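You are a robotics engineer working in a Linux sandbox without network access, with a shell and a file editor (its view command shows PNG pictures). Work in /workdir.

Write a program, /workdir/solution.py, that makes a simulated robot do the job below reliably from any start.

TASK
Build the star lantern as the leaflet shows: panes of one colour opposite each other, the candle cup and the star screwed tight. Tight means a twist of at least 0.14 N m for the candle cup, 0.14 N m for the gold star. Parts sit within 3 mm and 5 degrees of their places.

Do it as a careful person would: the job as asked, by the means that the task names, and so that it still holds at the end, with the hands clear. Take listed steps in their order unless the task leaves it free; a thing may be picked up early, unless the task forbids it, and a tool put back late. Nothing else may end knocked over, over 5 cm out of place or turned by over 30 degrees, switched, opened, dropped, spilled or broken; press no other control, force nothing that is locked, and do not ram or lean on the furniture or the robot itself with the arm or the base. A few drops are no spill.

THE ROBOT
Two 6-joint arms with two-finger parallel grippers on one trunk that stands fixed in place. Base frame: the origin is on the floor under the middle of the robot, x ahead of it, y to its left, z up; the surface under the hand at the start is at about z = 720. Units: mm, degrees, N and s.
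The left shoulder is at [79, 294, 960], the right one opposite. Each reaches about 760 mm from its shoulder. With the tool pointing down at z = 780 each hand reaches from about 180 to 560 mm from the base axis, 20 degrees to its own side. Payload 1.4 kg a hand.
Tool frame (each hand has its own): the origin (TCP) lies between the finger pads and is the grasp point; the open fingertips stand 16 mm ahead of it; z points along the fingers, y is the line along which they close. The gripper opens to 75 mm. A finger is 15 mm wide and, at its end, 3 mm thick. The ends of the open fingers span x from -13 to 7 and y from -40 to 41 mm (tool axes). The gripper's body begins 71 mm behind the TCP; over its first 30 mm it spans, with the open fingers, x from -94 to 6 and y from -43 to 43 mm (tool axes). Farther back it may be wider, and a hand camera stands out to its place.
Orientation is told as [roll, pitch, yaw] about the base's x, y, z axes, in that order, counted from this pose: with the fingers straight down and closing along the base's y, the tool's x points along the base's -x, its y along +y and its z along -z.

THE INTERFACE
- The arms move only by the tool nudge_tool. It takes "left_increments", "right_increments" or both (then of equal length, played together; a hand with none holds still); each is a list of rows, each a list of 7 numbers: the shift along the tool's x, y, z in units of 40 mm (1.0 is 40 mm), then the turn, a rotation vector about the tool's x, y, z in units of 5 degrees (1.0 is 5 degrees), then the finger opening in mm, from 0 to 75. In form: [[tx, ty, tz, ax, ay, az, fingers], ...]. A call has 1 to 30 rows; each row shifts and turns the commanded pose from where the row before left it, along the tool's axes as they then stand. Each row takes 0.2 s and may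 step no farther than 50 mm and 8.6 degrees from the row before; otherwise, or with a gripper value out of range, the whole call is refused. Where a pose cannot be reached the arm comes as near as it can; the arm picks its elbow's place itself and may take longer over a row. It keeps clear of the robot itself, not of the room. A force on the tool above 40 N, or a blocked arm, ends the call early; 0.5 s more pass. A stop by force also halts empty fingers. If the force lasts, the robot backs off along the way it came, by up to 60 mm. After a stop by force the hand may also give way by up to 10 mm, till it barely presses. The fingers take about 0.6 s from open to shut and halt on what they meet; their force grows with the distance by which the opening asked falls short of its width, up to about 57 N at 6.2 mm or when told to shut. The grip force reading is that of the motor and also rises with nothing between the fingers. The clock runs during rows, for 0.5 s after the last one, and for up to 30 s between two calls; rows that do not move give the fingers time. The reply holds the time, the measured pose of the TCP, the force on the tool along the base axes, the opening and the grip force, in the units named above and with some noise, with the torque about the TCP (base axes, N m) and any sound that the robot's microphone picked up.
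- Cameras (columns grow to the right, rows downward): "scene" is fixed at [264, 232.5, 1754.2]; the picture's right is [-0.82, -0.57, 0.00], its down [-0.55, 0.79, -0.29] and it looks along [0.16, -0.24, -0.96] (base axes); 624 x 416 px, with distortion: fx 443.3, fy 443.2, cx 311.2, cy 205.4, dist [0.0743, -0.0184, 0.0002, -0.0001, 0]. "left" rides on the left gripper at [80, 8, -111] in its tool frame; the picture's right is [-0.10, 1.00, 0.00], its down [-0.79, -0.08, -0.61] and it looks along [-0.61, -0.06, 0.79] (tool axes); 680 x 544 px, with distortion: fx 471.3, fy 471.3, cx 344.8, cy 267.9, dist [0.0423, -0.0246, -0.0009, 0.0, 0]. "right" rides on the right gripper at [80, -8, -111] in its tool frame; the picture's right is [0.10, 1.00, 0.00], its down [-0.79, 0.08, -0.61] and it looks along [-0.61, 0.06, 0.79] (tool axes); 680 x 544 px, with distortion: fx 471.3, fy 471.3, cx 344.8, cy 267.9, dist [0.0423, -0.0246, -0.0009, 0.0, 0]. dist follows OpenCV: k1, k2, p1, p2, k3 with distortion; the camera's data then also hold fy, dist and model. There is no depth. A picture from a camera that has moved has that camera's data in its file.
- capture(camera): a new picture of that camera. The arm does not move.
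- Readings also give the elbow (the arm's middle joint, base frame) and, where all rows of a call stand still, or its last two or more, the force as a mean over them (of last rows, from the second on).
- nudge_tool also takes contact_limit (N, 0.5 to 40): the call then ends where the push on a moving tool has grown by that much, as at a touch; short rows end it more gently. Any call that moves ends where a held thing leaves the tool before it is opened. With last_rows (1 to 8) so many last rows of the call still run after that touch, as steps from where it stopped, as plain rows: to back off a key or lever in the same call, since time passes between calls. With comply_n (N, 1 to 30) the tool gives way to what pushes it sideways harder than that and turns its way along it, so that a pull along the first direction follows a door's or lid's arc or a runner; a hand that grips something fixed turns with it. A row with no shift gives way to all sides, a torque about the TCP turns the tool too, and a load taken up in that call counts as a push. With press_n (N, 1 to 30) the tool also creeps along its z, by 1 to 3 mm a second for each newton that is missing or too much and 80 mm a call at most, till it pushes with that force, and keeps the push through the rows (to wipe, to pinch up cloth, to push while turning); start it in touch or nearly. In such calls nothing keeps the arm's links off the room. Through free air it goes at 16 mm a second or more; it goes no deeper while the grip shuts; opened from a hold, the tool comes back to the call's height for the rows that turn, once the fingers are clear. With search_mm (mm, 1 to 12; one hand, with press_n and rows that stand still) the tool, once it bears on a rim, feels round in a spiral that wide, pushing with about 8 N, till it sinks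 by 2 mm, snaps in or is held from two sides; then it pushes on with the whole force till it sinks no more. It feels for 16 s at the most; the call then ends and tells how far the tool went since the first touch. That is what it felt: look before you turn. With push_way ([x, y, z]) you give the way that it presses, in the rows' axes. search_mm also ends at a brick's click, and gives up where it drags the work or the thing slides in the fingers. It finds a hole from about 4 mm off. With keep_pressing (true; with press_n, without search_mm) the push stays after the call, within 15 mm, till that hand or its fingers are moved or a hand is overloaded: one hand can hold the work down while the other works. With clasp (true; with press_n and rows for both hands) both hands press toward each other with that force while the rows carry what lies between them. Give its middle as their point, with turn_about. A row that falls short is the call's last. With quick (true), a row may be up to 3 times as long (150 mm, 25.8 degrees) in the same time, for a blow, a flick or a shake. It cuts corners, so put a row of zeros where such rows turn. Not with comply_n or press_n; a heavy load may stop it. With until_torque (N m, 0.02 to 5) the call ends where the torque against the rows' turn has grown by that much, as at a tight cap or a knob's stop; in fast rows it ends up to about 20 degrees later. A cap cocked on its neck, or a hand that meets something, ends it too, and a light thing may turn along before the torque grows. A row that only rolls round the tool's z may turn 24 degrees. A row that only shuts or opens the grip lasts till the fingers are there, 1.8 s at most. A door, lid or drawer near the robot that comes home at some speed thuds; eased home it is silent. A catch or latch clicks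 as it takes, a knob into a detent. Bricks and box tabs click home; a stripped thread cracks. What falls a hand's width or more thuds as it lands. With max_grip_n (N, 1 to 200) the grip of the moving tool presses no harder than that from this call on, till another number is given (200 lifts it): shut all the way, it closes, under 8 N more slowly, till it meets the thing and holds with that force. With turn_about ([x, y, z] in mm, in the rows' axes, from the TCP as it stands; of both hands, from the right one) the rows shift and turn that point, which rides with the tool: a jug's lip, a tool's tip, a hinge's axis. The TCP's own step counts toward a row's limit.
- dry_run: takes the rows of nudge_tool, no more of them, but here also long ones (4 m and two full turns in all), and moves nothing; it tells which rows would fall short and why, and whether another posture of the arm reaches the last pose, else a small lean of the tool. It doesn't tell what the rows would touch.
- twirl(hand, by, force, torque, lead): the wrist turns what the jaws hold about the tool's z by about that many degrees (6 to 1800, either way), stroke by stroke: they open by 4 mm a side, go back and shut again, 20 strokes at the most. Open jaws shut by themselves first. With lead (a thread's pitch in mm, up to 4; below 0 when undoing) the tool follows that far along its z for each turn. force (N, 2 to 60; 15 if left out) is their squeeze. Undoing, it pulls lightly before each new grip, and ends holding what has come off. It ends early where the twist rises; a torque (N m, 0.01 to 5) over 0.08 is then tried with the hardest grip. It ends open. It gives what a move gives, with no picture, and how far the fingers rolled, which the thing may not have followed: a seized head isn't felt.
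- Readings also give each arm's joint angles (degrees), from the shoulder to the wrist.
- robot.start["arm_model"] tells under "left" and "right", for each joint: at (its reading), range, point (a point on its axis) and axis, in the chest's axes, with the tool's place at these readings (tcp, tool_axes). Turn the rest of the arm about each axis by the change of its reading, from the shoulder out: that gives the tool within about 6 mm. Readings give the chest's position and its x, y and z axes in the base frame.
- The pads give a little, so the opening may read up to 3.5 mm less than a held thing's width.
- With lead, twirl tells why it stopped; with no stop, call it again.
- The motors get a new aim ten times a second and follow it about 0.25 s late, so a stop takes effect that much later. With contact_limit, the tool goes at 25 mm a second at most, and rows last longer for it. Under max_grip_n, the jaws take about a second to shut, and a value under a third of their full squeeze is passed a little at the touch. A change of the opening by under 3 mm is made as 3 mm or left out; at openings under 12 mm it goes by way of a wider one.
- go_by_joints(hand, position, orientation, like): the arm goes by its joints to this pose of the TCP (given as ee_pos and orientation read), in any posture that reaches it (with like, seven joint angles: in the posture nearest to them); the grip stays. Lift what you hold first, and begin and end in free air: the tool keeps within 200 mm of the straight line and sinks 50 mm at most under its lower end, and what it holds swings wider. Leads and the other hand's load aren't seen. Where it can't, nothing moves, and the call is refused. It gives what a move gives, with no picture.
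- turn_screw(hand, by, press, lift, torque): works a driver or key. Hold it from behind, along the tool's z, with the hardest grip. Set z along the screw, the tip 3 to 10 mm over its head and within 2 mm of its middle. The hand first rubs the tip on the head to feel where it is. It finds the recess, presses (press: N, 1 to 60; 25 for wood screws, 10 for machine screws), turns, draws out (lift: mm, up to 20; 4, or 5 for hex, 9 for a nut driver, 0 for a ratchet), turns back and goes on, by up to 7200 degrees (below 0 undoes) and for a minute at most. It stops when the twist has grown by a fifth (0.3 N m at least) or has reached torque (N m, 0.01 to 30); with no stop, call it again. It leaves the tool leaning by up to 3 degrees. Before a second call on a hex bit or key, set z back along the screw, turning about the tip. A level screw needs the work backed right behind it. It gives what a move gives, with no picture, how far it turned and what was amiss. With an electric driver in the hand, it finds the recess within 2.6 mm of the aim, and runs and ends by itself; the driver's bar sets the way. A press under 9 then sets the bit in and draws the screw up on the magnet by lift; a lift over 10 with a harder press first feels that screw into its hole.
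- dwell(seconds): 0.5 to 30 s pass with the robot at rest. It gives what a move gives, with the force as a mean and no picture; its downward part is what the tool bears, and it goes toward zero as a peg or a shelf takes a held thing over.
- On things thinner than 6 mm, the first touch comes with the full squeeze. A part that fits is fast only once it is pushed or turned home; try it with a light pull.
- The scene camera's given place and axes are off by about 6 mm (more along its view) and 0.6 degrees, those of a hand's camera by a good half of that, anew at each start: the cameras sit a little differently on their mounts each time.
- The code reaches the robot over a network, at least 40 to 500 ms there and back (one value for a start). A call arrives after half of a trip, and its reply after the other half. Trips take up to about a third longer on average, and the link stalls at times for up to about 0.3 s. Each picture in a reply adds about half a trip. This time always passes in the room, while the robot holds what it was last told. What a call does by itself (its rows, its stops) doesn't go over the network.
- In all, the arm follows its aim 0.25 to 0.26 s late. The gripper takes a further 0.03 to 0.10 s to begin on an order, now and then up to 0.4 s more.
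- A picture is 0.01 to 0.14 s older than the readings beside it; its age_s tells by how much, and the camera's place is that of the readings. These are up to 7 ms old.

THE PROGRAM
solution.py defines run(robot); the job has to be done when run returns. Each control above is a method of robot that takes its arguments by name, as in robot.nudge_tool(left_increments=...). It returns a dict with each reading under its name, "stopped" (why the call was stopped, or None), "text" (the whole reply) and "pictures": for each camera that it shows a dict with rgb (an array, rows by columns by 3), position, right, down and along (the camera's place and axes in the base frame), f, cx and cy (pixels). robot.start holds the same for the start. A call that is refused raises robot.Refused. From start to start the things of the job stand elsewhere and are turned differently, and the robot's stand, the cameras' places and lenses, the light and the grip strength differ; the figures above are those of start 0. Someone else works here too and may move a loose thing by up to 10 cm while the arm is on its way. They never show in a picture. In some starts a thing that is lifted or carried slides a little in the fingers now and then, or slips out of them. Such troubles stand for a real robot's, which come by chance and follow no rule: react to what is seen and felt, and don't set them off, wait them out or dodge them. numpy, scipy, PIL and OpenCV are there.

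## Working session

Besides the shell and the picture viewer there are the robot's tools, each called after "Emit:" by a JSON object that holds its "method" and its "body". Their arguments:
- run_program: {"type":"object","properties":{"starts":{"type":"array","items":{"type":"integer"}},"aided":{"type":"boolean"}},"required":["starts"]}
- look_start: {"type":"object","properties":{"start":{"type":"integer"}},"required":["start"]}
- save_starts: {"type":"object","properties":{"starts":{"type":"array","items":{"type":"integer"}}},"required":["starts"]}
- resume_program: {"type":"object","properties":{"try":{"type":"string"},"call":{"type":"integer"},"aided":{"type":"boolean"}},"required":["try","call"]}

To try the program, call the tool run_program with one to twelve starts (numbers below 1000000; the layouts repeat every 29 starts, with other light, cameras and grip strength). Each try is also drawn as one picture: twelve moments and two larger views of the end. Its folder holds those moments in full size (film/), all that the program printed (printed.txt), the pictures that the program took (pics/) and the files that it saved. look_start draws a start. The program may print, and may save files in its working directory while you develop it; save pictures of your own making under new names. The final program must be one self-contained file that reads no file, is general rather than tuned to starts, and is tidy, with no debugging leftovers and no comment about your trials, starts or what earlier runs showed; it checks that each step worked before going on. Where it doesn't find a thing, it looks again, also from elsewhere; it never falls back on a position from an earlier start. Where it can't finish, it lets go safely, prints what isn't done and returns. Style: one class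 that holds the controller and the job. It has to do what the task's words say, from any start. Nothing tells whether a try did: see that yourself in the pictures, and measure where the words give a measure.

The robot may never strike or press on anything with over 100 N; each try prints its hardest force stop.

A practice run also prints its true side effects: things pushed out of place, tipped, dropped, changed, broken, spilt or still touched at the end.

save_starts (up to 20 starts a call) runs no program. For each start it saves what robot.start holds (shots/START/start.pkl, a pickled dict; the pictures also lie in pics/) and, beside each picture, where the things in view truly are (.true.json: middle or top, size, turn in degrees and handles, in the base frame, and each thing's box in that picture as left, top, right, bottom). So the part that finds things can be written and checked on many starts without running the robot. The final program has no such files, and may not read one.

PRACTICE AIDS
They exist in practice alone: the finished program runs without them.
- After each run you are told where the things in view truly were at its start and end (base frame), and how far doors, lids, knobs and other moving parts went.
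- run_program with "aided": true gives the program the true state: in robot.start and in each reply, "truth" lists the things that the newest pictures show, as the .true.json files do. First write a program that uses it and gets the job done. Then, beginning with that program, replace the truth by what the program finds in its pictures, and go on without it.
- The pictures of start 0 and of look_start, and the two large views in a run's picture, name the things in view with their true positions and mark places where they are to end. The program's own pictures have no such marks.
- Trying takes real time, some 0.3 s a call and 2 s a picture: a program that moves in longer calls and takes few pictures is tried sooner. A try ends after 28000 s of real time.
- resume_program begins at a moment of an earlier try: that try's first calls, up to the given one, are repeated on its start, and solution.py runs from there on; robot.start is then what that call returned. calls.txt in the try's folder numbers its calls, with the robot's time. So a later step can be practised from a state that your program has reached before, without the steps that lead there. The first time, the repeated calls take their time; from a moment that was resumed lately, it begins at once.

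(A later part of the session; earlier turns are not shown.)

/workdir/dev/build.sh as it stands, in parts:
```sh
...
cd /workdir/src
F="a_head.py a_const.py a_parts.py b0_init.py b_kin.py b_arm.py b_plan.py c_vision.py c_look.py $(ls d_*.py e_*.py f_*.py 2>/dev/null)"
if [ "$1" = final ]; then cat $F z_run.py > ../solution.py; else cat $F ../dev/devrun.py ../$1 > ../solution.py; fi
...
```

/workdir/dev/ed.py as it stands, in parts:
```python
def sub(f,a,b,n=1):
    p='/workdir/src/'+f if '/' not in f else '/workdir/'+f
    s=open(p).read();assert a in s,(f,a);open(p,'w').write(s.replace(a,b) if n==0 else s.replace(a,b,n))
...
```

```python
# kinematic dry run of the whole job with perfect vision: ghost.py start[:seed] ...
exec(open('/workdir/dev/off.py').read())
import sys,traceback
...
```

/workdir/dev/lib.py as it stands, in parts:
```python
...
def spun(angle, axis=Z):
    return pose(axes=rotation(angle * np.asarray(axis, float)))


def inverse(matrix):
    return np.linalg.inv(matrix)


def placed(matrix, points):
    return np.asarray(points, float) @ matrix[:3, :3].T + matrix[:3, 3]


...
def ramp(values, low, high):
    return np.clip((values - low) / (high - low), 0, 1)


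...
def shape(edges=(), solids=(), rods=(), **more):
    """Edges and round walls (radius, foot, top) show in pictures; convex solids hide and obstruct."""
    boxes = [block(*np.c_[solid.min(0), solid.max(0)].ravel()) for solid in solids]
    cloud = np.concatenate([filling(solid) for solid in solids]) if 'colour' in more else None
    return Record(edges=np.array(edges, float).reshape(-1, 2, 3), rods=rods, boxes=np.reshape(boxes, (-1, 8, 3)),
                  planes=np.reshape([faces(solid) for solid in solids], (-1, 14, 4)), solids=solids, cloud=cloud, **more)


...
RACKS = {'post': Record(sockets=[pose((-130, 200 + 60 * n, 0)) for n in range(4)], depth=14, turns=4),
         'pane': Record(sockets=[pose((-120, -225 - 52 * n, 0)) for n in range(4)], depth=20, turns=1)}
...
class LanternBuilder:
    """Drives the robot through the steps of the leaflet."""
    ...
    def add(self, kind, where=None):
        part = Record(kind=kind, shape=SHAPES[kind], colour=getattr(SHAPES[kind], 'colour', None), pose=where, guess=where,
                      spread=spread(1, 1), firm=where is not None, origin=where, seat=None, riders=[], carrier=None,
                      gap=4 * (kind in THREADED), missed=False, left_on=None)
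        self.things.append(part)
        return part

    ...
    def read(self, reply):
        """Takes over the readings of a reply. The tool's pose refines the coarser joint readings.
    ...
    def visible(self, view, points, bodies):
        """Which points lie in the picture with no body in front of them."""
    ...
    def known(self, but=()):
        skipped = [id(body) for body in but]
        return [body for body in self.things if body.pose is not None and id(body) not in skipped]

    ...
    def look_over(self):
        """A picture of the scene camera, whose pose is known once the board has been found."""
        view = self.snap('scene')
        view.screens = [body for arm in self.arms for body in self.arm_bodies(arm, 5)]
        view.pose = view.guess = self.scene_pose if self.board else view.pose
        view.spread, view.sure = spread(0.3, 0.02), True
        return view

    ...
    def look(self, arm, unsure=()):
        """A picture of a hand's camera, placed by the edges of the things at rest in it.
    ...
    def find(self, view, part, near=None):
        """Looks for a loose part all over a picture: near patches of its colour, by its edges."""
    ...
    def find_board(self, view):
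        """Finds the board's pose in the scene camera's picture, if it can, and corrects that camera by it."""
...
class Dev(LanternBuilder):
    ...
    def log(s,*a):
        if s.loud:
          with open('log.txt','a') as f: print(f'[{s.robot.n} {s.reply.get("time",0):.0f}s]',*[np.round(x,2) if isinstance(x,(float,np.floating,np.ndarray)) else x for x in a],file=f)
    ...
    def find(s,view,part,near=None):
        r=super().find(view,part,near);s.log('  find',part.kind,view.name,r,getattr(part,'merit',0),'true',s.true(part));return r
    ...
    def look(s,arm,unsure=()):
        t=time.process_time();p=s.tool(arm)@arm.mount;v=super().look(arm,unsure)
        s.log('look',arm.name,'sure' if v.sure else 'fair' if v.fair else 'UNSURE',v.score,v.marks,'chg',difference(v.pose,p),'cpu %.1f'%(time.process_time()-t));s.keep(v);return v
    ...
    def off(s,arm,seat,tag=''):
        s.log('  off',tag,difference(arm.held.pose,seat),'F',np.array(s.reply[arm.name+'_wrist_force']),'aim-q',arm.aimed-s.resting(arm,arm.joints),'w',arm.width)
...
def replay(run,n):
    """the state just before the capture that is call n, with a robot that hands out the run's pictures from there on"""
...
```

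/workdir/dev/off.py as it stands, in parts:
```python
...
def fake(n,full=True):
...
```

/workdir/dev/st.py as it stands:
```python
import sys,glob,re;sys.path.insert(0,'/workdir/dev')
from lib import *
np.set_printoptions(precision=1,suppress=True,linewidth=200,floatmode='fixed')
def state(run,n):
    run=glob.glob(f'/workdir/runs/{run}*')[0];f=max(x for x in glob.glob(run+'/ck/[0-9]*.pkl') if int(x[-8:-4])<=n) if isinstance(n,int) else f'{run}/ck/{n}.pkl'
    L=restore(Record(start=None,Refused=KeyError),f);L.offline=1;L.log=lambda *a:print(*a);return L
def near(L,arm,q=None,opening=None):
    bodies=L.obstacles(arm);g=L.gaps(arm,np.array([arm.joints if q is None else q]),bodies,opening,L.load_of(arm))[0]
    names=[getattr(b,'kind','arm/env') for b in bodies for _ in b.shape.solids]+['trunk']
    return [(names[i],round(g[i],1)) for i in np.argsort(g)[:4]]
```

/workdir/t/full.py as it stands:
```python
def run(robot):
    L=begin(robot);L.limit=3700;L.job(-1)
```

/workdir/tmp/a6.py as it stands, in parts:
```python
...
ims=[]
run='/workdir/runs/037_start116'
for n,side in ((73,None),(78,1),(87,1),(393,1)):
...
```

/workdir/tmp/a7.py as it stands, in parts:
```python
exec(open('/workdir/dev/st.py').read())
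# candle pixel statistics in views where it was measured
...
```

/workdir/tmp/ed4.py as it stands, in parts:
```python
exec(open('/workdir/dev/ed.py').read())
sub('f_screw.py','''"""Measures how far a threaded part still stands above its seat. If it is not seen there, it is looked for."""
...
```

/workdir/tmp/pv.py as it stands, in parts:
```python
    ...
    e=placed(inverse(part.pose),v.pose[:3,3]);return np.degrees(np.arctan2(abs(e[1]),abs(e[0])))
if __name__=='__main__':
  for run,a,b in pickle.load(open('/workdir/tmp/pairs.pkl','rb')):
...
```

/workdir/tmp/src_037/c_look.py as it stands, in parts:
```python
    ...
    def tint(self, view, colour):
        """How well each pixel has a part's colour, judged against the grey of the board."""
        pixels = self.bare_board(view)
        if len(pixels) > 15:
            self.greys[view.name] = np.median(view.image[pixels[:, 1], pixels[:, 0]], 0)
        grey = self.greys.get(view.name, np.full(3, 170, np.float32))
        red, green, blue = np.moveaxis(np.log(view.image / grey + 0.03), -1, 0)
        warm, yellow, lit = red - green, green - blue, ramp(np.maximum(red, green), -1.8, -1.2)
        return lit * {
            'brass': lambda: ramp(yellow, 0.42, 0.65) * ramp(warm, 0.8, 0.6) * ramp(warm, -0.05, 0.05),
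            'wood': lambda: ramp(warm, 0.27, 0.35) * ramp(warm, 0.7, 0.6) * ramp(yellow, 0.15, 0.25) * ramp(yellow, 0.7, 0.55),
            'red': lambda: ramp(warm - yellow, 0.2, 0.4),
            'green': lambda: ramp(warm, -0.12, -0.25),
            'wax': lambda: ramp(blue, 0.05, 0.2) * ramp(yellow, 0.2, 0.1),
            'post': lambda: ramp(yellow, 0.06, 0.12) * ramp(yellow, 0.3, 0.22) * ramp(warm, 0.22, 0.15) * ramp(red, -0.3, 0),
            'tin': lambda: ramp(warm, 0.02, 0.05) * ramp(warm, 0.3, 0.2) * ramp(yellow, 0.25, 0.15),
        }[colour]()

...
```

```bash
cd /workdir; cat > tmp/a8.py <<'E'
exec(open('/workdir/dev/off.py').read())
import sys
V={'old':lambda w,y,b: ramp(b,0.05,0.2)*ramp(y,0.2,0.1),
   'warm':lambda w,y,b: ramp(w,0.015,0.045)*ramp(w,0.25,0.17)*ramp(y,0.3,0.2)*ramp(b,-0.7,-0.1),
   'mix':lambda w,y,b: np.maximum(ramp(w,0.015,0.045)*ramp(b,-0.7,-0.1),0.6*ramp(b,0.12,0.25))*ramp(w,0.25,0.17)*ramp(y,0.3,0.2)}
def patch(L,key):
    old=LanternBuilder.tint
    def tint(view,colour):
        t=old(L,view,colour)
        if colour!='wax': return t
        r,g,b=np.moveaxis(np.log(view.image/L.greys.get(view.name,170)+0.03),-1,0);return V[key](r-g,g-b,b).astype(np.float32)
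    L.tint=tint
if __name__=='__main__':
  for n in map(int,sys.argv[1:]):
    T=fake(n);L=fake(n,False);v=L.look_over();b=L.find_board(v)
    if b is None or not hasattr(T,'candle'): continue
    L.board,L.base=L.add('board',b),L.add('base',b)
    L.posts=[L.add('post',b@s) for s in RACKS['post'].sockets];L.panes=[L.add('pane',b@s@spun(1.9,X)) for s in RACKS['pane'].sockets]
    for k in('frame','roof'):
        if hasattr(T,k): L.add(k,b@inverse(T.board.pose)@getattr(T,k).pose)
    p=L.add('candle');out=f'{n:3d}'
    for key in V:
        patch(L,key);m=36*Z
        if L.find(v,p):
            e=np.linalg.norm((placed(inverse(b)@p.pose,m)-placed(inverse(T.board.pose)@T.candle.pose,m))[:2]);out+=f' | {key} {p.merit:.2f} e{e:3.0f}'+('!!' if e>8 else '  ')
        else: out+=f' | {key} none      !'
    print(out,flush=True)
E
(timeout 200 python tmp/a8.py 0 1 2 3 4 5 6 7 8 9 10 11 12 13 14 15 16 17 18 19 20 > tmp/o1.txt &  timeout 200 python tmp/a8.py 109 116 118 $(seq 100 108) $(seq 110 115) 117 119 > tmp/o2.txt; wait); cat tmp/o1.txt tmp/o2.txt
```

```text
  0 | old 0.51 e  1   | warm 0.67 e  4   | mix 0.67 e  4  
  1 | old 0.52 e  0   | warm 0.63 e  0   | mix 0.63 e  0  
  2 | old 0.59 e  1   | warm 0.71 e  1   | mix 0.71 e  1  
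  3 | old 0.38 e329!! | warm none      ! | mix none      !
  4 | old 0.53 e  1   | warm 0.65 e  1   | mix 0.65 e  1  
  5 | old 0.57 e  0   | warm 0.65 e  0   | mix 0.68 e  0  
  6 | old 0.53 e  1   | warm 0.70 e  1   | mix 0.70 e  1  
  7 | old 0.55 e  1   | warm 0.68 e  1   | mix 0.69 e  1  
  8 | old 0.52 e  2   | warm 0.61 e  2   | mix 0.61 e  2  
  9 | old 0.48 e  2   | warm 0.69 e  2   | mix 0.69 e  2  
 10 | old 0.49 e  0   | warm 0.51 e  0   | mix 0.57 e  0  
 11 | old 0.53 e  1   | warm 0.61 e  1   | mix 0.61 e  1  
 12 | old none      ! | warm none      ! | mix none      !
 13 | old 0.65 e  2   | warm 0.69 e  2   | mix 0.69 e  2  
 14 | old 0.44 e  1   | warm 0.57 e  1   | mix 0.56 e  1  
 15 | old 0.56 e  1   | warm 0.62 e  1   | mix 0.62 e  1  
 16 | old 0.57 e  1   | warm 0.66 e  1   | mix 0.66 e  1  
 17 | old none      ! | warm none      ! | mix none      !
 18 | old 0.63 e  2   | warm 0.71 e  2   | mix 0.71 e  2  
 19 | old 0.47 e  1   | warm 0.48 e  0   | mix 0.54 e  0  
 20 | old 0.50 e  1   | warm 0.69 e  1   | mix 0.69 e  1  
109 | old 0.51 e  1   | warm 0.58 e  1   | mix 0.60 e  1  
116 | old 0.39 e  1   | warm 0.58 e  1   | mix 0.58 e  1  
118 | old 0.53 e  1   | warm 0.63 e  1   | mix 0.64 e  1  
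100 | old 0.54 e  2   | warm 0.56 e  2   | mix 0.56 e  2  
101 | old 0.53 e  1   | warm 0.53 e  1   | mix 0.54 e  1  
102 | old 0.60 e  1   | warm 0.37 e315!! | mix 0.37 e315!!
103 | old 0.58 e  1   | warm 0.62 e  0   | mix 0.62 e  0  
104 | old 0.54 e  1   | warm 0.66 e  1   | mix 0.66 e  1  
105 | old 0.61 e  0   | warm 0.70 e  0   | mix 0.70 e  0  
106 | old 0.59 e  2   | warm 0.64 e  2   | mix 0.65 e  2  
107 | old 0.57 e  1   | warm 0.72 e  1   | mix 0.72 e  1  
108 | old 0.42 e  2   | warm none      ! | mix none      !
110 | old 0.57 e  1   | warm 0.68 e  1   | mix 0.68 e  1  
111 | old 0.64 e  0   | warm 0.75 e  0   | mix 0.75 e  0  
112 | old 0.43 e  1   | warm 0.52 e  1   | mix 0.52 e  1  
113 | old 0.58 e  1   | warm 0.74 e  1   | mix 0.74 e  1  
114 | old 0.43 e  1   | warm 0.46 e  1   | mix 0.46 e  1  
115 | old 0.49 e  1   | warm 0.65 e  1   | mix 0.65 e  1  
117 | old 0.61 e  1   | warm 0.67 e  1   | mix 0.67 e  1  
119 | old 0.56 e  1   | warm 0.66 e  1   | mix 0.66 e  1  
```

```bash
cd /workdir; python - <<'E'
s=open('tmp/a8.py').read()
a=s.index("V={");b=s.index("def patch")
s=s[:a]+"""V={'sum':lambda w,y,b: (0.6*ramp(w,0.015,0.04)*ramp(b,-0.7,-0.1)+0.4*ramp(b,0.08,0.22))*ramp(w,0.25,0.17)*ramp(y,0.3,0.2),
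   'sum2':lambda w,y,b: (0.55*ramp(w,0.015,0.04)*ramp(b,-0.5,0)+0.55*ramp(b,0.08,0.22))*ramp(w,0.18,0.12)*ramp(y,0.22,0.12),
   'prod':lambda w,y,b: ramp(w,-0.005,0.035)*ramp(b,-0.5,0.2)*ramp(w,0.18,0.12)*ramp(y,0.22,0.12)}
"""+s[b:]
open('tmp/a8.py','w').write(s)
E
(timeout 200 python tmp/a8.py 0 1 3 9 10 12 14 17 19 20 21 22 23 24 25 26 > tmp/o1.txt &  timeout 200 python tmp/a8.py 109 116 118 100 101 102 108 112 114 115 27 28 > tmp/o2.txt; wait); cat tmp/o1.txt tmp/o2.txt
cat > tmp/a9.py <<'E'
exec(open('/workdir/dev/st.py').read())
src=open('/workdir/tmp/a8.py').read();exec(src[src.index('V={'):src.index('if __name')])
V['old']=lambda w,y,b: ramp(b,0.05,0.2)*ramp(y,0.2,0.1)
run='/workdir/runs/037_start116';true=state('037_start116',400).candle.pose
for n,side in ((8,None),(73,None),(78,1),(87,1),(338,1),(347,1),(356,0),(359,1),(362,0),(365,1),(368,0),(371,1),(393,1)):
    L=replay(run,n);L.log=lambda *a:0;v=L.look_over() if side is None else L.look(L.arms[side]);p=getattr(L,'candle',None) or L.add('candle');p.pose=true
    out=f'{n} vis {L.visible(v,placed(true,p.shape.cloud),L.known([p])).mean():.1f}'
    for key in V:
        patch(L,key)
        if L.find(v,p):
            e=np.linalg.norm((p.pose-true)[:2,3]);out+=f' | {key} {p.merit:.2f} e{e:3.0f}'+('!!' if e>8 else '  ')
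        else: out+=f' | {key} none       '
    print(out,flush=True)
E
python tmp/a9.py
```

```text
  0 | sum 0.61 e  1   | sum2 0.58 e  1   | prod 0.59 e  4  
  1 | sum 0.57 e  0   | sum2 0.59 e  0   | prod 0.57 e  0  
  3 | sum none      ! | sum2 none      ! | prod none      !
  9 | sum 0.61 e  2   | sum2 0.59 e  2   | prod 0.62 e  2  
 10 | sum 0.51 e  0   | sum2 0.51 e  0   | prod 0.48 e  0  
 12 | sum none      ! | sum2 none      ! | prod none      !
 14 | sum 0.53 e  1   | sum2 0.55 e  1   | prod 0.52 e  1  
 17 | sum none      ! | sum2 none      ! | prod none      !
 19 | sum 0.48 e  0   | sum2 0.47 e  0   | prod 0.46 e  0  
 20 | sum 0.62 e  1   | sum2 0.59 e  1   | prod 0.62 e  1  
 21 | sum 0.54 e  0   | sum2 0.61 e  0   | prod 0.58 e  0  
 22 | sum none      ! | sum2 none      ! | prod 0.41 e411!!
 23 | sum 0.59 e  1   | sum2 0.60 e  1   | prod 0.58 e  1  
 24 | sum 0.58 e  0   | sum2 0.58 e  0   | prod 0.58 e  0  
 25 | sum 0.62 e  1   | sum2 0.62 e  1   | prod 0.64 e  1  
 26 | sum none      ! | sum2 none      ! | prod 0.39 e352!!
109 | sum 0.56 e  1   | sum2 0.58 e  1   | prod 0.60 e  1  
116 | sum 0.51 e  1   | sum2 0.49 e  1   | prod 0.54 e  1  
118 | sum 0.61 e  1   | sum2 0.61 e  1   | prod 0.66 e  1  
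100 | sum 0.55 e  2   | sum2 0.61 e  2   | prod 0.60 e  2  
101 | sum 0.55 e  1   | sum2 0.59 e  1   | prod 0.57 e  1  
102 | sum 0.57 e  1   | sum2 0.59 e  1   | prod 0.62 e  1  
108 | sum 0.38 e  2   | sum2 0.44 e  2   | prod 0.43 e  2  
112 | sum 0.49 e  1   | sum2 0.49 e  1   | prod 0.47 e  1  
114 | sum 0.45 e  1   | sum2 0.46 e  1   | prod 0.44 e  1  
115 | sum 0.59 e  1   | sum2 0.58 e  1   | prod 0.58 e  1  
 27 | sum 0.65 e  0   | sum2 0.65 e  0   | prod 0.63 e  2  
 28 | sum 0.60 e  0   | sum2 0.61 e  0   | prod 0.61 e  0  
8 vis 1.0 | sum 0.47 e  2   | sum2 none        | prod 0.45 e  2   | old none       
73 vis 1.0 | sum 0.39 e412!! | sum2 none        | prod none        | old none       
78 vis 0.0 | sum none        | sum2 none        | prod none        | old 0.41 e 72!!
87 vis 1.0 | sum 0.48 e  0   | sum2 0.46 e  0   | prod 0.50 e  0   | old 0.42 e124!!
338 vis 0.0 | sum none        | sum2 0.37 e 69!! | prod none        | old 0.45 e 72!!
347 vis 1.0 | sum 0.51 e  1   | sum2 0.54 e  1   | prod 0.52 e  1   | old 0.41 e125!!
356 vis 0.0 | sum none        | sum2 none        | prod none        | old none       
359 vis 0.0 | sum none        | sum2 none        | prod 0.37 e180!! | old none       
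362 vis 0.0 | sum none        | sum2 none        | prod none        | old none       
365 vis 0.7 | sum 0.52 e  1   | sum2 0.50 e  1   | prod 0.56 e  1   | old none       
368 vis 0.0 | sum none        | sum2 none        | prod none        | old none       
371 vis 0.0 | sum none        | sum2 none        | prod none        | old none       
393 vis 1.0 | sum 0.58 e  1   | sum2 0.59 e  1   | prod 0.52 e  1   | old 0.51 e  1  
```

```bash
cd /workdir; cat > tmp/ed5.py <<'E'
exec(open('/workdir/dev/ed.py').read())
sub('c_look.py',"""            'wax': lambda: ramp(blue, 0.05, 0.2) * ramp(yellow, 0.2, 0.1),
""","""            'wax': lambda: ((0.6 * ramp(warm, 0.015, 0.04) * ramp(blue, -0.7, -0.1) + 0.4 * ramp(blue, 0.08, 0.22))
                            * ramp(warm, 0.25, 0.17) * ramp(yellow, 0.3, 0.2)),
""")
E
python tmp/ed5.py; dev/build.sh t/full.py; (python dev/ghost.py 10:1 26:2 > tmp/o1.txt 2>&1 & python dev/ghost.py 25:1 9:3 > tmp/o2.txt 2>&1; wait); cat tmp/o1.txt tmp/o2.txt | cut -c1-900
```

```text
2411 ../solution.py
10:1 60s 270 r r r r l r r r r r (h128 l36 p0.74) <270 33 8> <270 12 8> <330 18 8> r (h128 l16 p0.64) <270 18 8> <215 12 8> <270 18 20> r (h32 l0 p0.77) <330 12 32> <330 48 8> <270 3 20> r (h16 l0 p0.75) <330 12 32> <330 48 8> <270 3 32> l r r r star[-2. -9. 19.]
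26:2 42s 271 r r r r r r r l r r (h128 l28 p0.72) <330 18 8> <215 12 8> <330 18 8> r (h128 l12 p0.73) <270 18 8> <215 12 8> <215 3 20> r (h16 l0 p0.83) <330 12 32> <330 48 8> <270 3 20> r (h8 l0 p0.81) <270 18 20> <330 48 8> <330 12 32> l r r r star[-2. -9. 19.]
25:1 51s 270 l l l l l r l l r (h128 l36 p0.68) <270 17 8> <215 13 8> <330 18 32> r (h128 l16 p0.66) <270 17 8> <215 13 8> <215 12 20> r (h65 l0 p0.61) <330 12 20> <330 47 8> <270 12 20> r (h32 l0 p0.78) <330 12 32> <330 47 8> <330 12 32> l l r r r star[-0. -5. 18.]
9:3 50s 250 l TOUCH 1 l arm/env -1.8 at 0/33 stroke/aim/slide TOUCH 1 l arm/env -1.8 at 32/33 screw/screw/slide l r l l l l r (h128 l16 p0.76) <270 18 7> <215 3 19> <270 18 19> r (h8 l0 p0.76) <330 3 31> <215 3 7> <270 18 19> r (h32 l0 p0.61) <270 3 7> <330 48 7> <270 3 7> r (h0 l0 p0.81) <330 12 31> <330 48 7> <330 12 19> l r r star[-2. -9. 19.]
```

Emit:
{"method": "run_program", "body": {"starts": [126,141,142,144,125,120,121,123,128,130,133,148], "aided": true}}

```text
start 126: the program ran to its end; ended at 3339 s after 1437 calls; force stops 0; side effects: none; picture: runs/038_start126/film.png
truly, at the start (base frame, mm): short candle middle [478.0, -187.0, 765.0], turned -147.0 degrees; grooved post middle [530.0, 110.0, 807.0], turned -90.0 degrees; grooved post middle [530.0, 170.0, 807.0], turned -90.0 degrees; grooved post middle [530.0, 230.0, 807.0], turned -90.0 degrees; grooved post middle [530.0, 290.0, 807.0], turned -90.0 degrees; red pane middle [540.0, -317.0, 793.0], turned 0.0 degrees; green pane middle [540.0, -369.0, 793.0], turned 0.0 degrees; red pane middle [540.0, -421.0, 793.0], turned 0.0 degrees; green pane middle [540.0, -473.0, 793.0], turned 0.0 degrees; top frame middle [743.0, 214.0, 738.0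], turned -180.0 degrees; tin roof middle [703.0, -415.0, 768.0], turned 28.0 degrees; candle cup middle [516.0, -136.0, 744.0], turned 131.0 degrees; gold star middle [552.0, -196.0, 737.0], turned -171.0 degrees
truly, at the end (base frame, mm): grooved post middle [609.0, -139.0, 811.0], turned 179.0 degrees; grooved post middle [709.0, -141.0, 811.0], turned -92.0 degrees; grooved post middle [611.0, -39.0, 811.0], turned 88.0 degrees; grooved post middle [711.0, -41.0, 811.0], turned 89.0 degrees; green pane middle [659.0, -140.0, 811.0], turned -2.0 degrees; red pane middle [610.0, -89.0, 811.0], turned 88.0 degrees; green pane middle [662.0, -40.0, 811.0], turned -1.0 degrees; top frame middle [660.0, -90.0, 884.0], turned 178.0 degrees; tin roof middle [660.0, -90.0, 922.0], turned -3.0 degrees; gold star middle [660.0, -90.0, 981.0], turned 87.0 degrees
done 1437 calls 3338.8 s cpu 345

start 141: the program ran to its end; ended at 1845 s after 829 calls; force stops 0; side effects: none; picture: runs/038_start141/film.png
truly, at the start (base frame, mm): short candle middle [461.0, -100.0, 765.0], turned -13.0 degrees; grooved post middle [530.0, 210.0, 807.0], turned -90.0 degrees; grooved post middle [530.0, 270.0, 807.0], turned -90.0 degrees; grooved post middle [530.0, 330.0, 807.0], turned -90.0 degrees; grooved post middle [530.0, 390.0, 807.0], turned -90.0 degrees; red pane middle [540.0, -217.0, 793.0], turned 0.0 degrees; green pane middle [540.0, -269.0, 793.0], turned 0.0 degrees; red pane middle [540.0, -321.0, 793.0], turned 0.0 degrees; green pane middle [540.0, -373.0, 793.0], turned 0.0 degrees; top frame middle [728.0, 319.0, 738.0], turned -101.0 degrees; tin roof middle [692.0, -290.0, 768.0], turned 82.0 degrees; candle cup middle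 [538.0, 40.0, 744.0], turned 12.0 degrees; gold star middle [476.0, -53.0, 737.0], turned 14.0 degrees
truly, at the end (base frame, mm): short candle middle [660.0, 11.0, 797.0], turned -12.0 degrees; grooved post middle [610.0, -40.0, 811.0], turned -179.0 degrees; grooved post middle [609.0, 60.0, 811.0], turned 90.0 degrees; grooved post middle [712.0, 68.0, 812.0], turned 90.0 degrees; grooved post middle [708.0, -47.0, 812.0], turned -90.0 degrees; red pane middle [712.0, 8.0, 814.0], turned 88.0 degrees; green pane middle [540.0, -270.0, 793.0], turned 0.0 degrees; red pane middle [540.0, -322.0, 793.0], turned 0.0 degrees; green pane middle [540.0, -374.0, 793.0], turned 0.0 degrees; top frame middle [728.0, 319.0, 738.0], turned -101.0 degrees; tin roof middle [692.0, -290.0, 768.0], turned 82.0 degrees; candle cup middle [659.0, 10.0, 762.0], turned -35.0 degrees; gold star middle [476.0, -53.0, 737.0], turned 14.0 degrees
799 Setback: the pane is not on its seat
818 Setback: the pane is not on its seat
824 Setback: no grip reaches the pane
829 Setback: no grip reaches the pane
829 Setback: no grip reaches the pane
829 Setback: no grip reaches the pane
829 Setback: no grip reaches the pane
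829 Setback: no grip reaches the pane
829 Setback: no grip reaches the pane
829 Setback: no grip reaches the pane
829 Setback: no grip reaches the pane
FAILED 8 the far red pane

start 142: the program ran to its end; ended at 2465 s after 1195 calls; force stops 0; side effects: none; picture: runs/038_start142/film.png
truly, at the start (base frame, mm): short candle middle [434.0, -196.0, 765.0], turned -1.0 degrees; grooved post middle [480.0, 60.0, 807.0], turned -90.0 degrees; grooved post middle [480.0, 120.0, 807.0], turned -90.0 degrees; grooved post middle [480.0, 180.0, 807.0], turned -90.0 degrees; grooved post middle [480.0, 240.0, 807.0], turned -90.0 degrees; red pane middle [490.0, -367.0, 793.0], turned 0.0 degrees; green pane middle [490.0, -419.0, 793.0], turned 0.0 degrees; red pane middle [490.0, -471.0, 793.0], turned 0.0 degrees; green pane middle [490.0, -523.0, 793.0], turned 0.0 degrees; top frame middle [679.0, 143.0, 738.0], turned -108.0 degrees; tin roof middle [691.0, -469.0, 768.0], turned -115.0 degrees; candle cup middle [493.0, -7.0, 744.0], turned 78.0 degrees; gold star middle [380.0, -278.0, 729.0], turned -172.0 degrees; lantern board middle [565.0, -140.0, 734.0], turned -90.0 degrees; lantern base middle [610.0, -140.0, 742.0], turned -90.0 degrees
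truly, at the end (base frame, mm): grooved post middle [559.0, -190.0, 811.0], turned 179.0 degrees; grooved post middle [661.0, -91.0, 811.0], turned 88.0 degrees; grooved post middle [561.0, -90.0, 811.0], turned 178.0 degrees; green pane middle [611.0, -91.0, 811.0], turned -1.0 degrees; red pane middle [560.0, -139.0, 811.0], turned 89.0 degrees; top frame middle [610.0, -141.0, 884.0], turned 179.0 degrees; tin roof middle [610.0, -141.0, 922.0], turned -93.0 degrees; gold star middle [610.0, -141.0, 981.0], turned 122.0 degrees
done 1195 calls 2464.8 s cpu 284

start 144: the program ran to its end; ended at 2850 s after 1328 calls; force stops 0; side effects: none; picture: runs/038_start144/film.png
truly, at the start (base frame, mm): short candle middle [469.0, -255.0, 765.0], turned -163.0 degrees; grooved post middle [480.0, 60.0, 807.0], turned -90.0 degrees; grooved post middle [480.0, 120.0, 807.0], turned -90.0 degrees; grooved post middle [480.0, 180.0, 807.0], turned -90.0 degrees; grooved post middle [480.0, 240.0, 807.0], turned -90.0 degrees; red pane middle [490.0, -367.0, 793.0], turned 0.0 degrees; green pane middle [490.0, -419.0, 793.0], turned 0.0 degrees; red pane middle [490.0, -471.0, 793.0], turned 0.0 degrees; green pane middle [490.0, -523.0, 793.0], turned 0.0 degrees; top frame middle [658.0, 157.0, 738.0], turned 129.0 degrees; tin roof middle [629.0, -447.0, 768.0], turned -174.0 degrees; candle cup middle [470.0, -22.0, 744.0], turned -75.0 degrees; gold star middle [530.0, -280.0, 756.0], turned -90.0 degrees; lantern board middle [565.0, -140.0, 734.0], turned -90.0 degrees; lantern base middle [610.0, -140.0, 742.0], turned -90.0 degrees
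truly, at the end (base frame, mm): grooved post middle [559.0, -189.0, 811.0], turned 178.0 degrees; grooved post middle [661.0, -91.0, 811.0], turned 89.0 degrees; grooved post middle [659.0, -191.0, 811.0], turned -92.0 degrees; grooved post middle [561.0, -89.0, 811.0], turned 179.0 degrees; green pane middle [612.0, -90.0, 811.0], turned -2.0 degrees; red pane middle [560.0, -139.0, 811.0], turned 89.0 degrees; green pane middle [609.0, -190.0, 811.0], turned -1.0 degrees; top frame middle [610.0, -140.0, 884.0], turned 88.0 degrees; tin roof middle [610.0, -140.0, 922.0], turned 177.0 degrees; gold star middle [610.0, -140.0, 981.0], turned -3.0 degrees
done 1328 calls 2850.3 s cpu 332

start 125: the program ran to its end; ended at 2577 s after 1231 calls; force stops 0; side effects: none; picture: runs/038_start125/film.png
truly, at the start (base frame, mm): short candle middle [480.0, -104.0, 765.0], turned 78.0 degrees; grooved post middle [380.0, 210.0, 807.0], turned -90.0 degrees; grooved post middle [380.0, 270.0, 807.0], turned -90.0 degrees; grooved post middle [380.0, 330.0, 807.0], turned -90.0 degrees; grooved post middle [380.0, 390.0, 807.0], turned -90.0 degrees; red pane middle [390.0, -217.0, 793.0], turned 0.0 degrees; green pane middle [390.0, -269.0, 793.0], turned 0.0 degrees; red pane middle [390.0, -321.0, 793.0], turned 0.0 degrees; green pane middle [390.0, -373.0, 793.0], turned 0.0 degrees; top frame middle [553.0, 329.0, 738.0], turned 103.0 degrees; tin roof middle [533.0, -259.0, 768.0], turned -169.0 degrees; candle cup middle [390.0, -8.0, 744.0], turned -122.0 degrees; gold star middle [412.0, -107.0, 737.0], turned 85.0 degrees; lantern board middle [465.0, 10.0, 734.0], turned -90.0 degrees; lantern base middle [510.0, 10.0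, 742.0], turned -90.0 degrees; yellow t-shirt middle [635.0, -532.0, 758.0], its own corners (two of the hem, then the upper outer ends) [[637.0, -605.0, 721.0], [627.0, -544.0, 721.0], [721.0, -477.0, 721.0], [555.0, -586.0, 721.0]], the middle of its top edge [637.0, -452.0, 732.0], 18% lying open
truly, at the end (base frame, mm): grooved post middle [461.0, 61.0, 811.0], turned 88.0 degrees; grooved post middle [459.0, -39.0, 811.0], turned 178.0 degrees; grooved post middle [561.0, 59.0, 811.0], turned -1.0 degrees; red pane middle [460.0, 11.0, 811.0], turned 89.0 degrees; green pane middle [511.0, 60.0, 811.0], turned -1.0 degrees; top frame middle [509.0, 10.0, 884.0], turned 88.0 degrees; tin roof middle [509.0, 10.0, 922.0], turned 177.0 degrees; gold star middle [509.0, 10.0, 981.0], turned 148.0 degrees
done 1231 calls 2576.7 s cpu 322

start 120: the program ran to its end; ended at 3023 s after 1523 calls; force stops 0; side effects: none; picture: runs/038_start120/film.png
truly, at the start (base frame, mm): short candle middle [469.0, -160.0, 765.0], turned -24.0 degrees; grooved post middle [480.0, 110.0, 807.0], turned -90.0 degrees; grooved post middle [480.0, 170.0, 807.0], turned -90.0 degrees; grooved post middle [480.0, 230.0, 807.0], turned -90.0 degrees; grooved post middle [480.0, 290.0, 807.0], turned -90.0 degrees; red pane middle [490.0, -317.0, 793.0], turned 0.0 degrees; green pane middle [490.0, -369.0, 793.0], turned 0.0 degrees; red pane middle [490.0, -421.0, 793.0], turned 0.0 degrees; green pane middle [490.0, -473.0, 793.0], turned 0.0 degrees; top frame middle [660.0, 198.0, 738.0], turned 90.0 degrees; tin roof middle [656.0, -440.0, 768.0], turned -158.0 degrees; candle cup middle [570.0, 49.0, 744.0], turned -30.0 degrees;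 gold star middle [397.0, -146.0, 733.0], turned 112.0 degrees
truly, at the end (base frame, mm): grooved post middle [559.0, -139.0, 811.0], turned 179.0 degrees; grooved post middle [661.0, -41.0, 811.0], turned 89.0 degrees; grooved post middle [560.0, -39.0, 811.0], turned 179.0 degrees; green pane middle [610.0, -40.0, 811.0], turned -1.0 degrees; red pane middle [560.0, -89.0, 811.0], turned 89.0 degrees; top frame middle [609.0, -90.0, 884.0], turned 89.0 degrees; tin roof middle [609.0, -90.0, 922.0], turned 178.0 degrees; gold star middle [609.0, -90.0, 981.0], turned 87.0 degrees
818 Setback: the pane has missed its grooves
878 Setback: the pane has missed its grooves
done 1523 calls 3022.6 s cpu 329

start 121: the program ran to its end; ended at 2753 s after 1203 calls; force stops 0; side effects: none; picture: runs/038_start121/film.png
truly, at the start (base frame, mm): short candle middle [493.0, -106.0, 765.0], turned -177.0 degrees; grooved post middle [480.0, 160.0, 807.0], turned -90.0 degrees; grooved post middle [480.0, 220.0, 807.0], turned -90.0 degrees; grooved post middle [480.0, 280.0, 807.0], turned -90.0 degrees; grooved post middle [480.0, 340.0, 807.0], turned -90.0 degrees; red pane middle [490.0, -267.0, 793.0], turned 0.0 degrees; green pane middle [490.0, -319.0, 793.0], turned 0.0 degrees; red pane middle [490.0, -371.0, 793.0], turned 0.0 degrees; green pane middle [490.0, -423.0, 793.0], turned 0.0 degrees; top frame middle [673.0, 262.0, 738.0], turned -95.0 degrees; tin roof middle [654.0, -351.0, 768.0], turned -38.0 degrees; candle cup middle [506.0, 69.0, 744.0], turned -118.0 degrees; gold star middle [371.0, -168.0, 732.0], turned -89.0 degrees
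truly, at the end (base frame, mm): short candle middle [609.0, -41.0, 797.0], turned -177.0 degrees; grooved post middle [659.0, -98.0, 812.0], turned -91.0 degrees; grooved post middle [661.0, 16.0, 812.0], turned 0.0 degrees; grooved post middle [561.0, 10.0, 811.0], turned 87.0 degrees; grooved post middle [559.0, -89.0, 811.0], turned 178.0 degrees; red pane middle [490.0, -268.0, 793.0], turned 0.0 degrees; green pane middle [490.0, -320.0, 793.0], turned 0.0 degrees; red pane middle [712.0, -44.0, 757.0], turned 91.0 degrees; green pane middle [490.0, -424.0, 793.0], turned 0.0 degrees; top frame middle [673.0, 262.0, 738.0], turned -95.0 degrees; tin roof middle [654.0, -351.0, 768.0], turned -38.0 degrees; candle cup middle [610.0, -40.0, 762.0], turned -177.0 degrees; gold star middle [369.0, -168.0, 732.0], turned -89.0 degrees
77 Setback: the cup has slipped out of the hand
685 Setback: the pane is not on its seat
705 Setback: the pane is not on its seat
743 Setback: the pane is not to be found
762 Setback: the pane is not on its seat
800 Setback: the pane is not to be found
819 Setback: the pane is not on its seat
857 Setback: the pane is not to be found
876 Setback: the pane is not on its seat
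914 Setback: the pane is not to be found
933 Setback: the pane is not on its seat
971 Setback: the pane is not to be found
990 Setback: the pane is not on its seat
1028 Setback: the pane is not to be found
1047 Setback: the pane is not on its seat
1085 Setback: the pane is not to be found
1104 Setback: the pane is not on its seat
1142 Setback: the pane is not to be found
1161 Setback: the pane is not on its seat
1199 Setback: the pane is not to be found
FAILED 8 the far red pane

start 123: the program ran to its end; ended at 3009 s after 1497 calls; force stops 0; side effects: none; picture: runs/038_start123/film.png
truly, at the start (base frame, mm): short candle middle [490.0, -172.0, 765.0], turned -18.0 degrees; grooved post middle [480.0, 160.0, 807.0], turned -90.0 degrees; grooved post middle [480.0, 220.0, 807.0], turned -90.0 degrees; grooved post middle [480.0, 280.0, 807.0], turned -90.0 degrees; grooved post middle [480.0, 340.0, 807.0], turned -90.0 degrees; red pane middle [490.0, -267.0, 793.0], turned 0.0 degrees; green pane middle [490.0, -319.0, 793.0], turned 0.0 degrees; red pane middle [490.0, -371.0, 793.0], turned 0.0 degrees; green pane middle [490.0, -423.0, 793.0], turned 0.0 degrees; top frame middle [635.0, 190.0, 738.0], turned -90.0 degrees; tin roof middle [650.0, -290.0, 768.0], turned -90.0 degrees; candle cup middle [501.0, -101.0, 744.0], turned 135.0 degrees; gold star middle [379.0, -237.0, 729.0], turned 164.0 degrees
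truly, at the end (base frame, mm): grooved post middle [559.0, -90.0, 811.0], turned 179.0 degrees; grooved post middle [661.0, 9.0, 811.0], turned -1.0 degrees; grooved post middle [561.0, 11.0, 811.0], turned 179.0 degrees; red pane middle [560.0, -39.0, 811.0], turned 89.0 degrees; green pane middle [612.0, 10.0, 811.0], turned -1.0 degrees; top frame middle [610.0, -40.0, 884.0], turned -91.0 degrees; tin roof middle [610.0, -40.0, 923.0], turned -92.0 degrees; gold star middle [610.0, -40.0, 981.0], turned 87.0 degrees
785 Setback: the pane has missed its grooves
1384 Setback: roof and star are not seen in their places
1396 Setback: roof and star are not seen in their places
1408 Setback: roof and star are not seen in their places
1420 Setback: roof and star are not seen in their places
1432 Setback: roof and star are not seen in their places
1444 Setback: roof and star are not seen in their places
1456 Setback: roof and star are not seen in their places
1468 Setback: roof and star are not seen in their places
1480 Setback: roof and star are not seen in their places
1492 Setback: roof and star are not seen in their places
FAILED 16 the last look

start 128: the program ran to its end; ended at 2616 s after 1240 calls; force stops 0; side effects: none; picture: runs/038_start128/film.png
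truly, at the start (base frame, mm): short candle middle [485.0, -139.0, 765.0], turned 82.0 degrees; grooved post middle [480.0, 160.0, 807.0], turned -90.0 degrees; grooved post middle [480.0, 220.0, 807.0], turned -90.0 degrees; grooved post middle [480.0, 280.0, 807.0], turned -90.0 degrees; grooved post middle [480.0, 340.0, 807.0], turned -90.0 degrees; red pane middle [490.0, -267.0, 793.0], turned 0.0 degrees; green pane middle [490.0, -319.0, 793.0], turned 0.0 degrees; red pane middle [490.0, -371.0, 793.0], turned 0.0 degrees; green pane middle [490.0, -423.0, 793.0], turned 0.0 degrees; top frame middle [655.0, 191.0, 738.0], turned -113.0 degrees; tin roof middle [640.0, -362.0, 768.0], turned 169.0 degrees; candle cup middle [479.0, 14.0, 744.0], turned -47.0 degrees; gold star middle [388.0, -163.0, 732.0], turned 164.0 degrees; lantern board middle [565.0, -40.0, 734.0], turned -90.0 degrees; lantern base middle [610.0, -40.0, 742.0], turned -90.0 degrees
truly, at the end (base frame, mm): grooved post middle [560.0, 10.0, 811.0], turned 89.0 degrees; grooved post middle [660.0, 9.0, 811.0], turned -1.0 degrees; grooved post middle [559.0, -90.0, 811.0], turned 179.0 degrees; red pane middle [560.0, -39.0, 811.0], turned 89.0 degrees; green pane middle [611.0, 10.0, 811.0], turned -1.0 degrees; top frame middle [610.0, -40.0, 884.0], turned -91.0 degrees; tin roof middle [610.0, -40.0, 922.0], turned 177.0 degrees; gold star middle [610.0, -40.0, 981.0], turned 153.0 degrees
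558 Setback: the seat of the post is out of reach with this grip
done 1240 calls 2615.6 s cpu 288

start 130: the program ran to its end; ended at 2517 s after 1210 calls; force stops 0; side effects: none; picture: runs/038_start130/film.png
truly, at the start (base frame, mm): short candle middle [333.0, -178.0, 756.0], turned 40.0 degrees; grooved post middle [430.0, 210.0, 807.0], turned -90.0 degrees; grooved post middle [430.0, 270.0, 807.0], turned -90.0 degrees; grooved post middle [430.0, 330.0, 807.0], turned -90.0 degrees; grooved post middle [430.0, 390.0, 807.0], turned -90.0 degrees; red pane middle [440.0, -217.0, 793.0], turned 0.0 degrees; green pane middle [440.0, -269.0, 793.0], turned 0.0 degrees; red pane middle [440.0, -321.0, 793.0], turned 0.0 degrees; green pane middle [440.0, -373.0, 793.0], turned 0.0 degrees; top frame middle [640.0, 253.0, 738.0], turned -1.0 degrees; tin roof middle [601.0, -315.0, 768.0], turned 31.0 degrees; candle cup middle [522.0, 142.0, 744.0], turned -107.0 degrees; gold star middle [511.0, -130.0, 737.0], turned -16.0 degrees; lantern board middle [515.0, 10.0, 734.0], turned -90.0 degrees; lantern base middle [560.0, 10.0, 742.0], turned -90.0 degrees
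truly, at the end (base frame, mm): grooved post middle [511.0, 61.0, 811.0], turned 88.0 degrees; grooved post middle [509.0, -39.0, 811.0], turned 179.0 degrees; grooved post middle [611.0, 59.0, 811.0], turned -2.0 degrees; grooved post middle [609.0, -41.0, 811.0], turned -91.0 degrees; green pane middle [559.0, -40.0, 811.0], turned -2.0 degrees; red pane middle [510.0, 11.0, 811.0], turned 89.0 degrees; green pane middle [562.0, 60.0, 811.0], turned -2.0 degrees; top frame middle [560.0, 9.0, 884.0], turned -1.0 degrees; tin roof middle [560.0, 9.0, 922.0], turned -2.0 degrees; gold star middle [560.0, 9.0, 981.0], turned 87.0 degrees
done 1210 calls 2517.2 s cpu 340

start 133: the program ran to its end; ended at 3252 s after 1310 calls; force stops 0; side effects: none; picture: runs/038_start133/film.png
truly, at the start (base frame, mm): short candle middle [554.0, -186.0, 765.0], turned 56.0 degrees; grooved post middle [480.0, 110.0, 807.0], turned -90.0 degrees; grooved post middle [480.0, 170.0, 807.0], turned -90.0 degrees; grooved post middle [480.0, 230.0, 807.0], turned -90.0 degrees; grooved post middle [480.0, 290.0, 807.0], turned -90.0 degrees; red pane middle [490.0, -317.0, 793.0], turned 0.0 degrees; green pane middle [490.0, -369.0, 793.0], turned 0.0 degrees; red pane middle [490.0, -421.0, 793.0], turned 0.0 degrees; green pane middle [490.0, -473.0, 793.0], turned 0.0 degrees; top frame middle [646.0, 184.0, 738.0], turned 85.0 degrees; tin roof middle [650.0, -340.0, 768.0], turned -90.0 degrees; candle cup middle [510.0, -118.0, 744.0], turned -1.0 degrees; gold star middle [374.0, -230.0, 728.0], turned -22.0 degrees; lantern board middle [565.0, -90.0, 734.0], turned -90.0 degrees; lantern base middle [610.0, -90.0, 742.0], turned -90.0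 degrees
truly, at the end (base frame, mm): grooved post middle [561.0, -40.0, 811.0], turned 179.0 degrees; grooved post middle [659.0, -141.0, 811.0], turned -91.0 degrees; grooved post middle [661.0, -41.0, 811.0], turned -2.0 degrees; grooved post middle [559.0, -140.0, 811.0], turned 179.0 degrees; red pane middle [560.0, -89.0, 811.0], turned 89.0 degrees; green pane middle [611.0, -40.0, 811.0], turned -1.0 degrees; green pane middle [608.0, -141.0, 811.0], turned -1.0 degrees; top frame middle [609.0, -91.0, 884.0], turned -1.0 degrees; tin roof middle [609.0, -91.0, 922.0], turned -93.0 degrees; gold star middle [609.0, -91.0, 981.0], turned 121.0 degrees
done 1310 calls 3252.2 s cpu 322

start 148: the program ran to its end; ended at 2582 s after 1300 calls; force stops 0; side effects: none; picture: runs/038_start148/film.png
truly, at the start (base frame, mm): short candle middle [463.0, -28.0, 765.0], turned -177.0 degrees; grooved post middle [430.0, 260.0, 807.0], turned -90.0 degrees; grooved post middle [430.0, 320.0, 807.0], turned -90.0 degrees; grooved post middle [430.0, 380.0, 807.0], turned -90.0 degrees; grooved post middle [430.0, 440.0, 807.0], turned -90.0 degrees; red pane middle [440.0, -167.0, 793.0], turned 0.0 degrees; green pane middle [440.0, -219.0, 793.0], turned 0.0 degrees; red pane middle [440.0, -271.0, 793.0], turned 0.0 degrees; green pane middle [440.0, -323.0, 793.0], turned 0.0 degrees; top frame middle [632.0, 377.0, 738.0], turned 36.0 degrees; tin roof middle [599.0, -232.0, 768.0], turned 73.0 degrees; candle cup middle [521.0, 159.0, 744.0], turned 13.0 degrees; gold star middle [453.0, -82.0, 737.0], turned 46.0 degrees; yellow t-shirt middle [685.0, -482.0, 758.0], its own corners (two of the hem, then the upper outer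 ends) [[687.0, -555.0, 721.0], [677.0, -494.0, 721.0], [771.0, -427.0, 721.0], [605.0, -536.0, 721.0]], the middle of its top edge [687.0, -402.0, 732.0], 18% lying open
truly, at the end (base frame, mm): grooved post middle [511.0, 110.0, 811.0], turned 89.0 degrees; grooved post middle [611.0, 109.0, 811.0], turned -1.0 degrees; grooved post middle [509.0, 10.0, 811.0], turned 179.0 degrees; green pane middle [561.0, 109.0, 811.0], turned -1.0 degrees; red pane middle [510.0, 61.0, 811.0], turned 88.0 degrees; top frame middle [560.0, 59.0, 884.0], turned -2.0 degrees; tin roof middle [560.0, 59.0, 922.0], turned 87.0 degrees; gold star middle [560.0, 59.0, 981.0], turned 178.0 degrees
927 Setback: no grip reaches the frame
929 Setback: no grip reaches the frame
929 Setback: no grip reaches the frame
929 Setback: no grip reaches the frame
929 Setback: no grip reaches the frame
done 1298 calls 2582.4 s cpu 323
```

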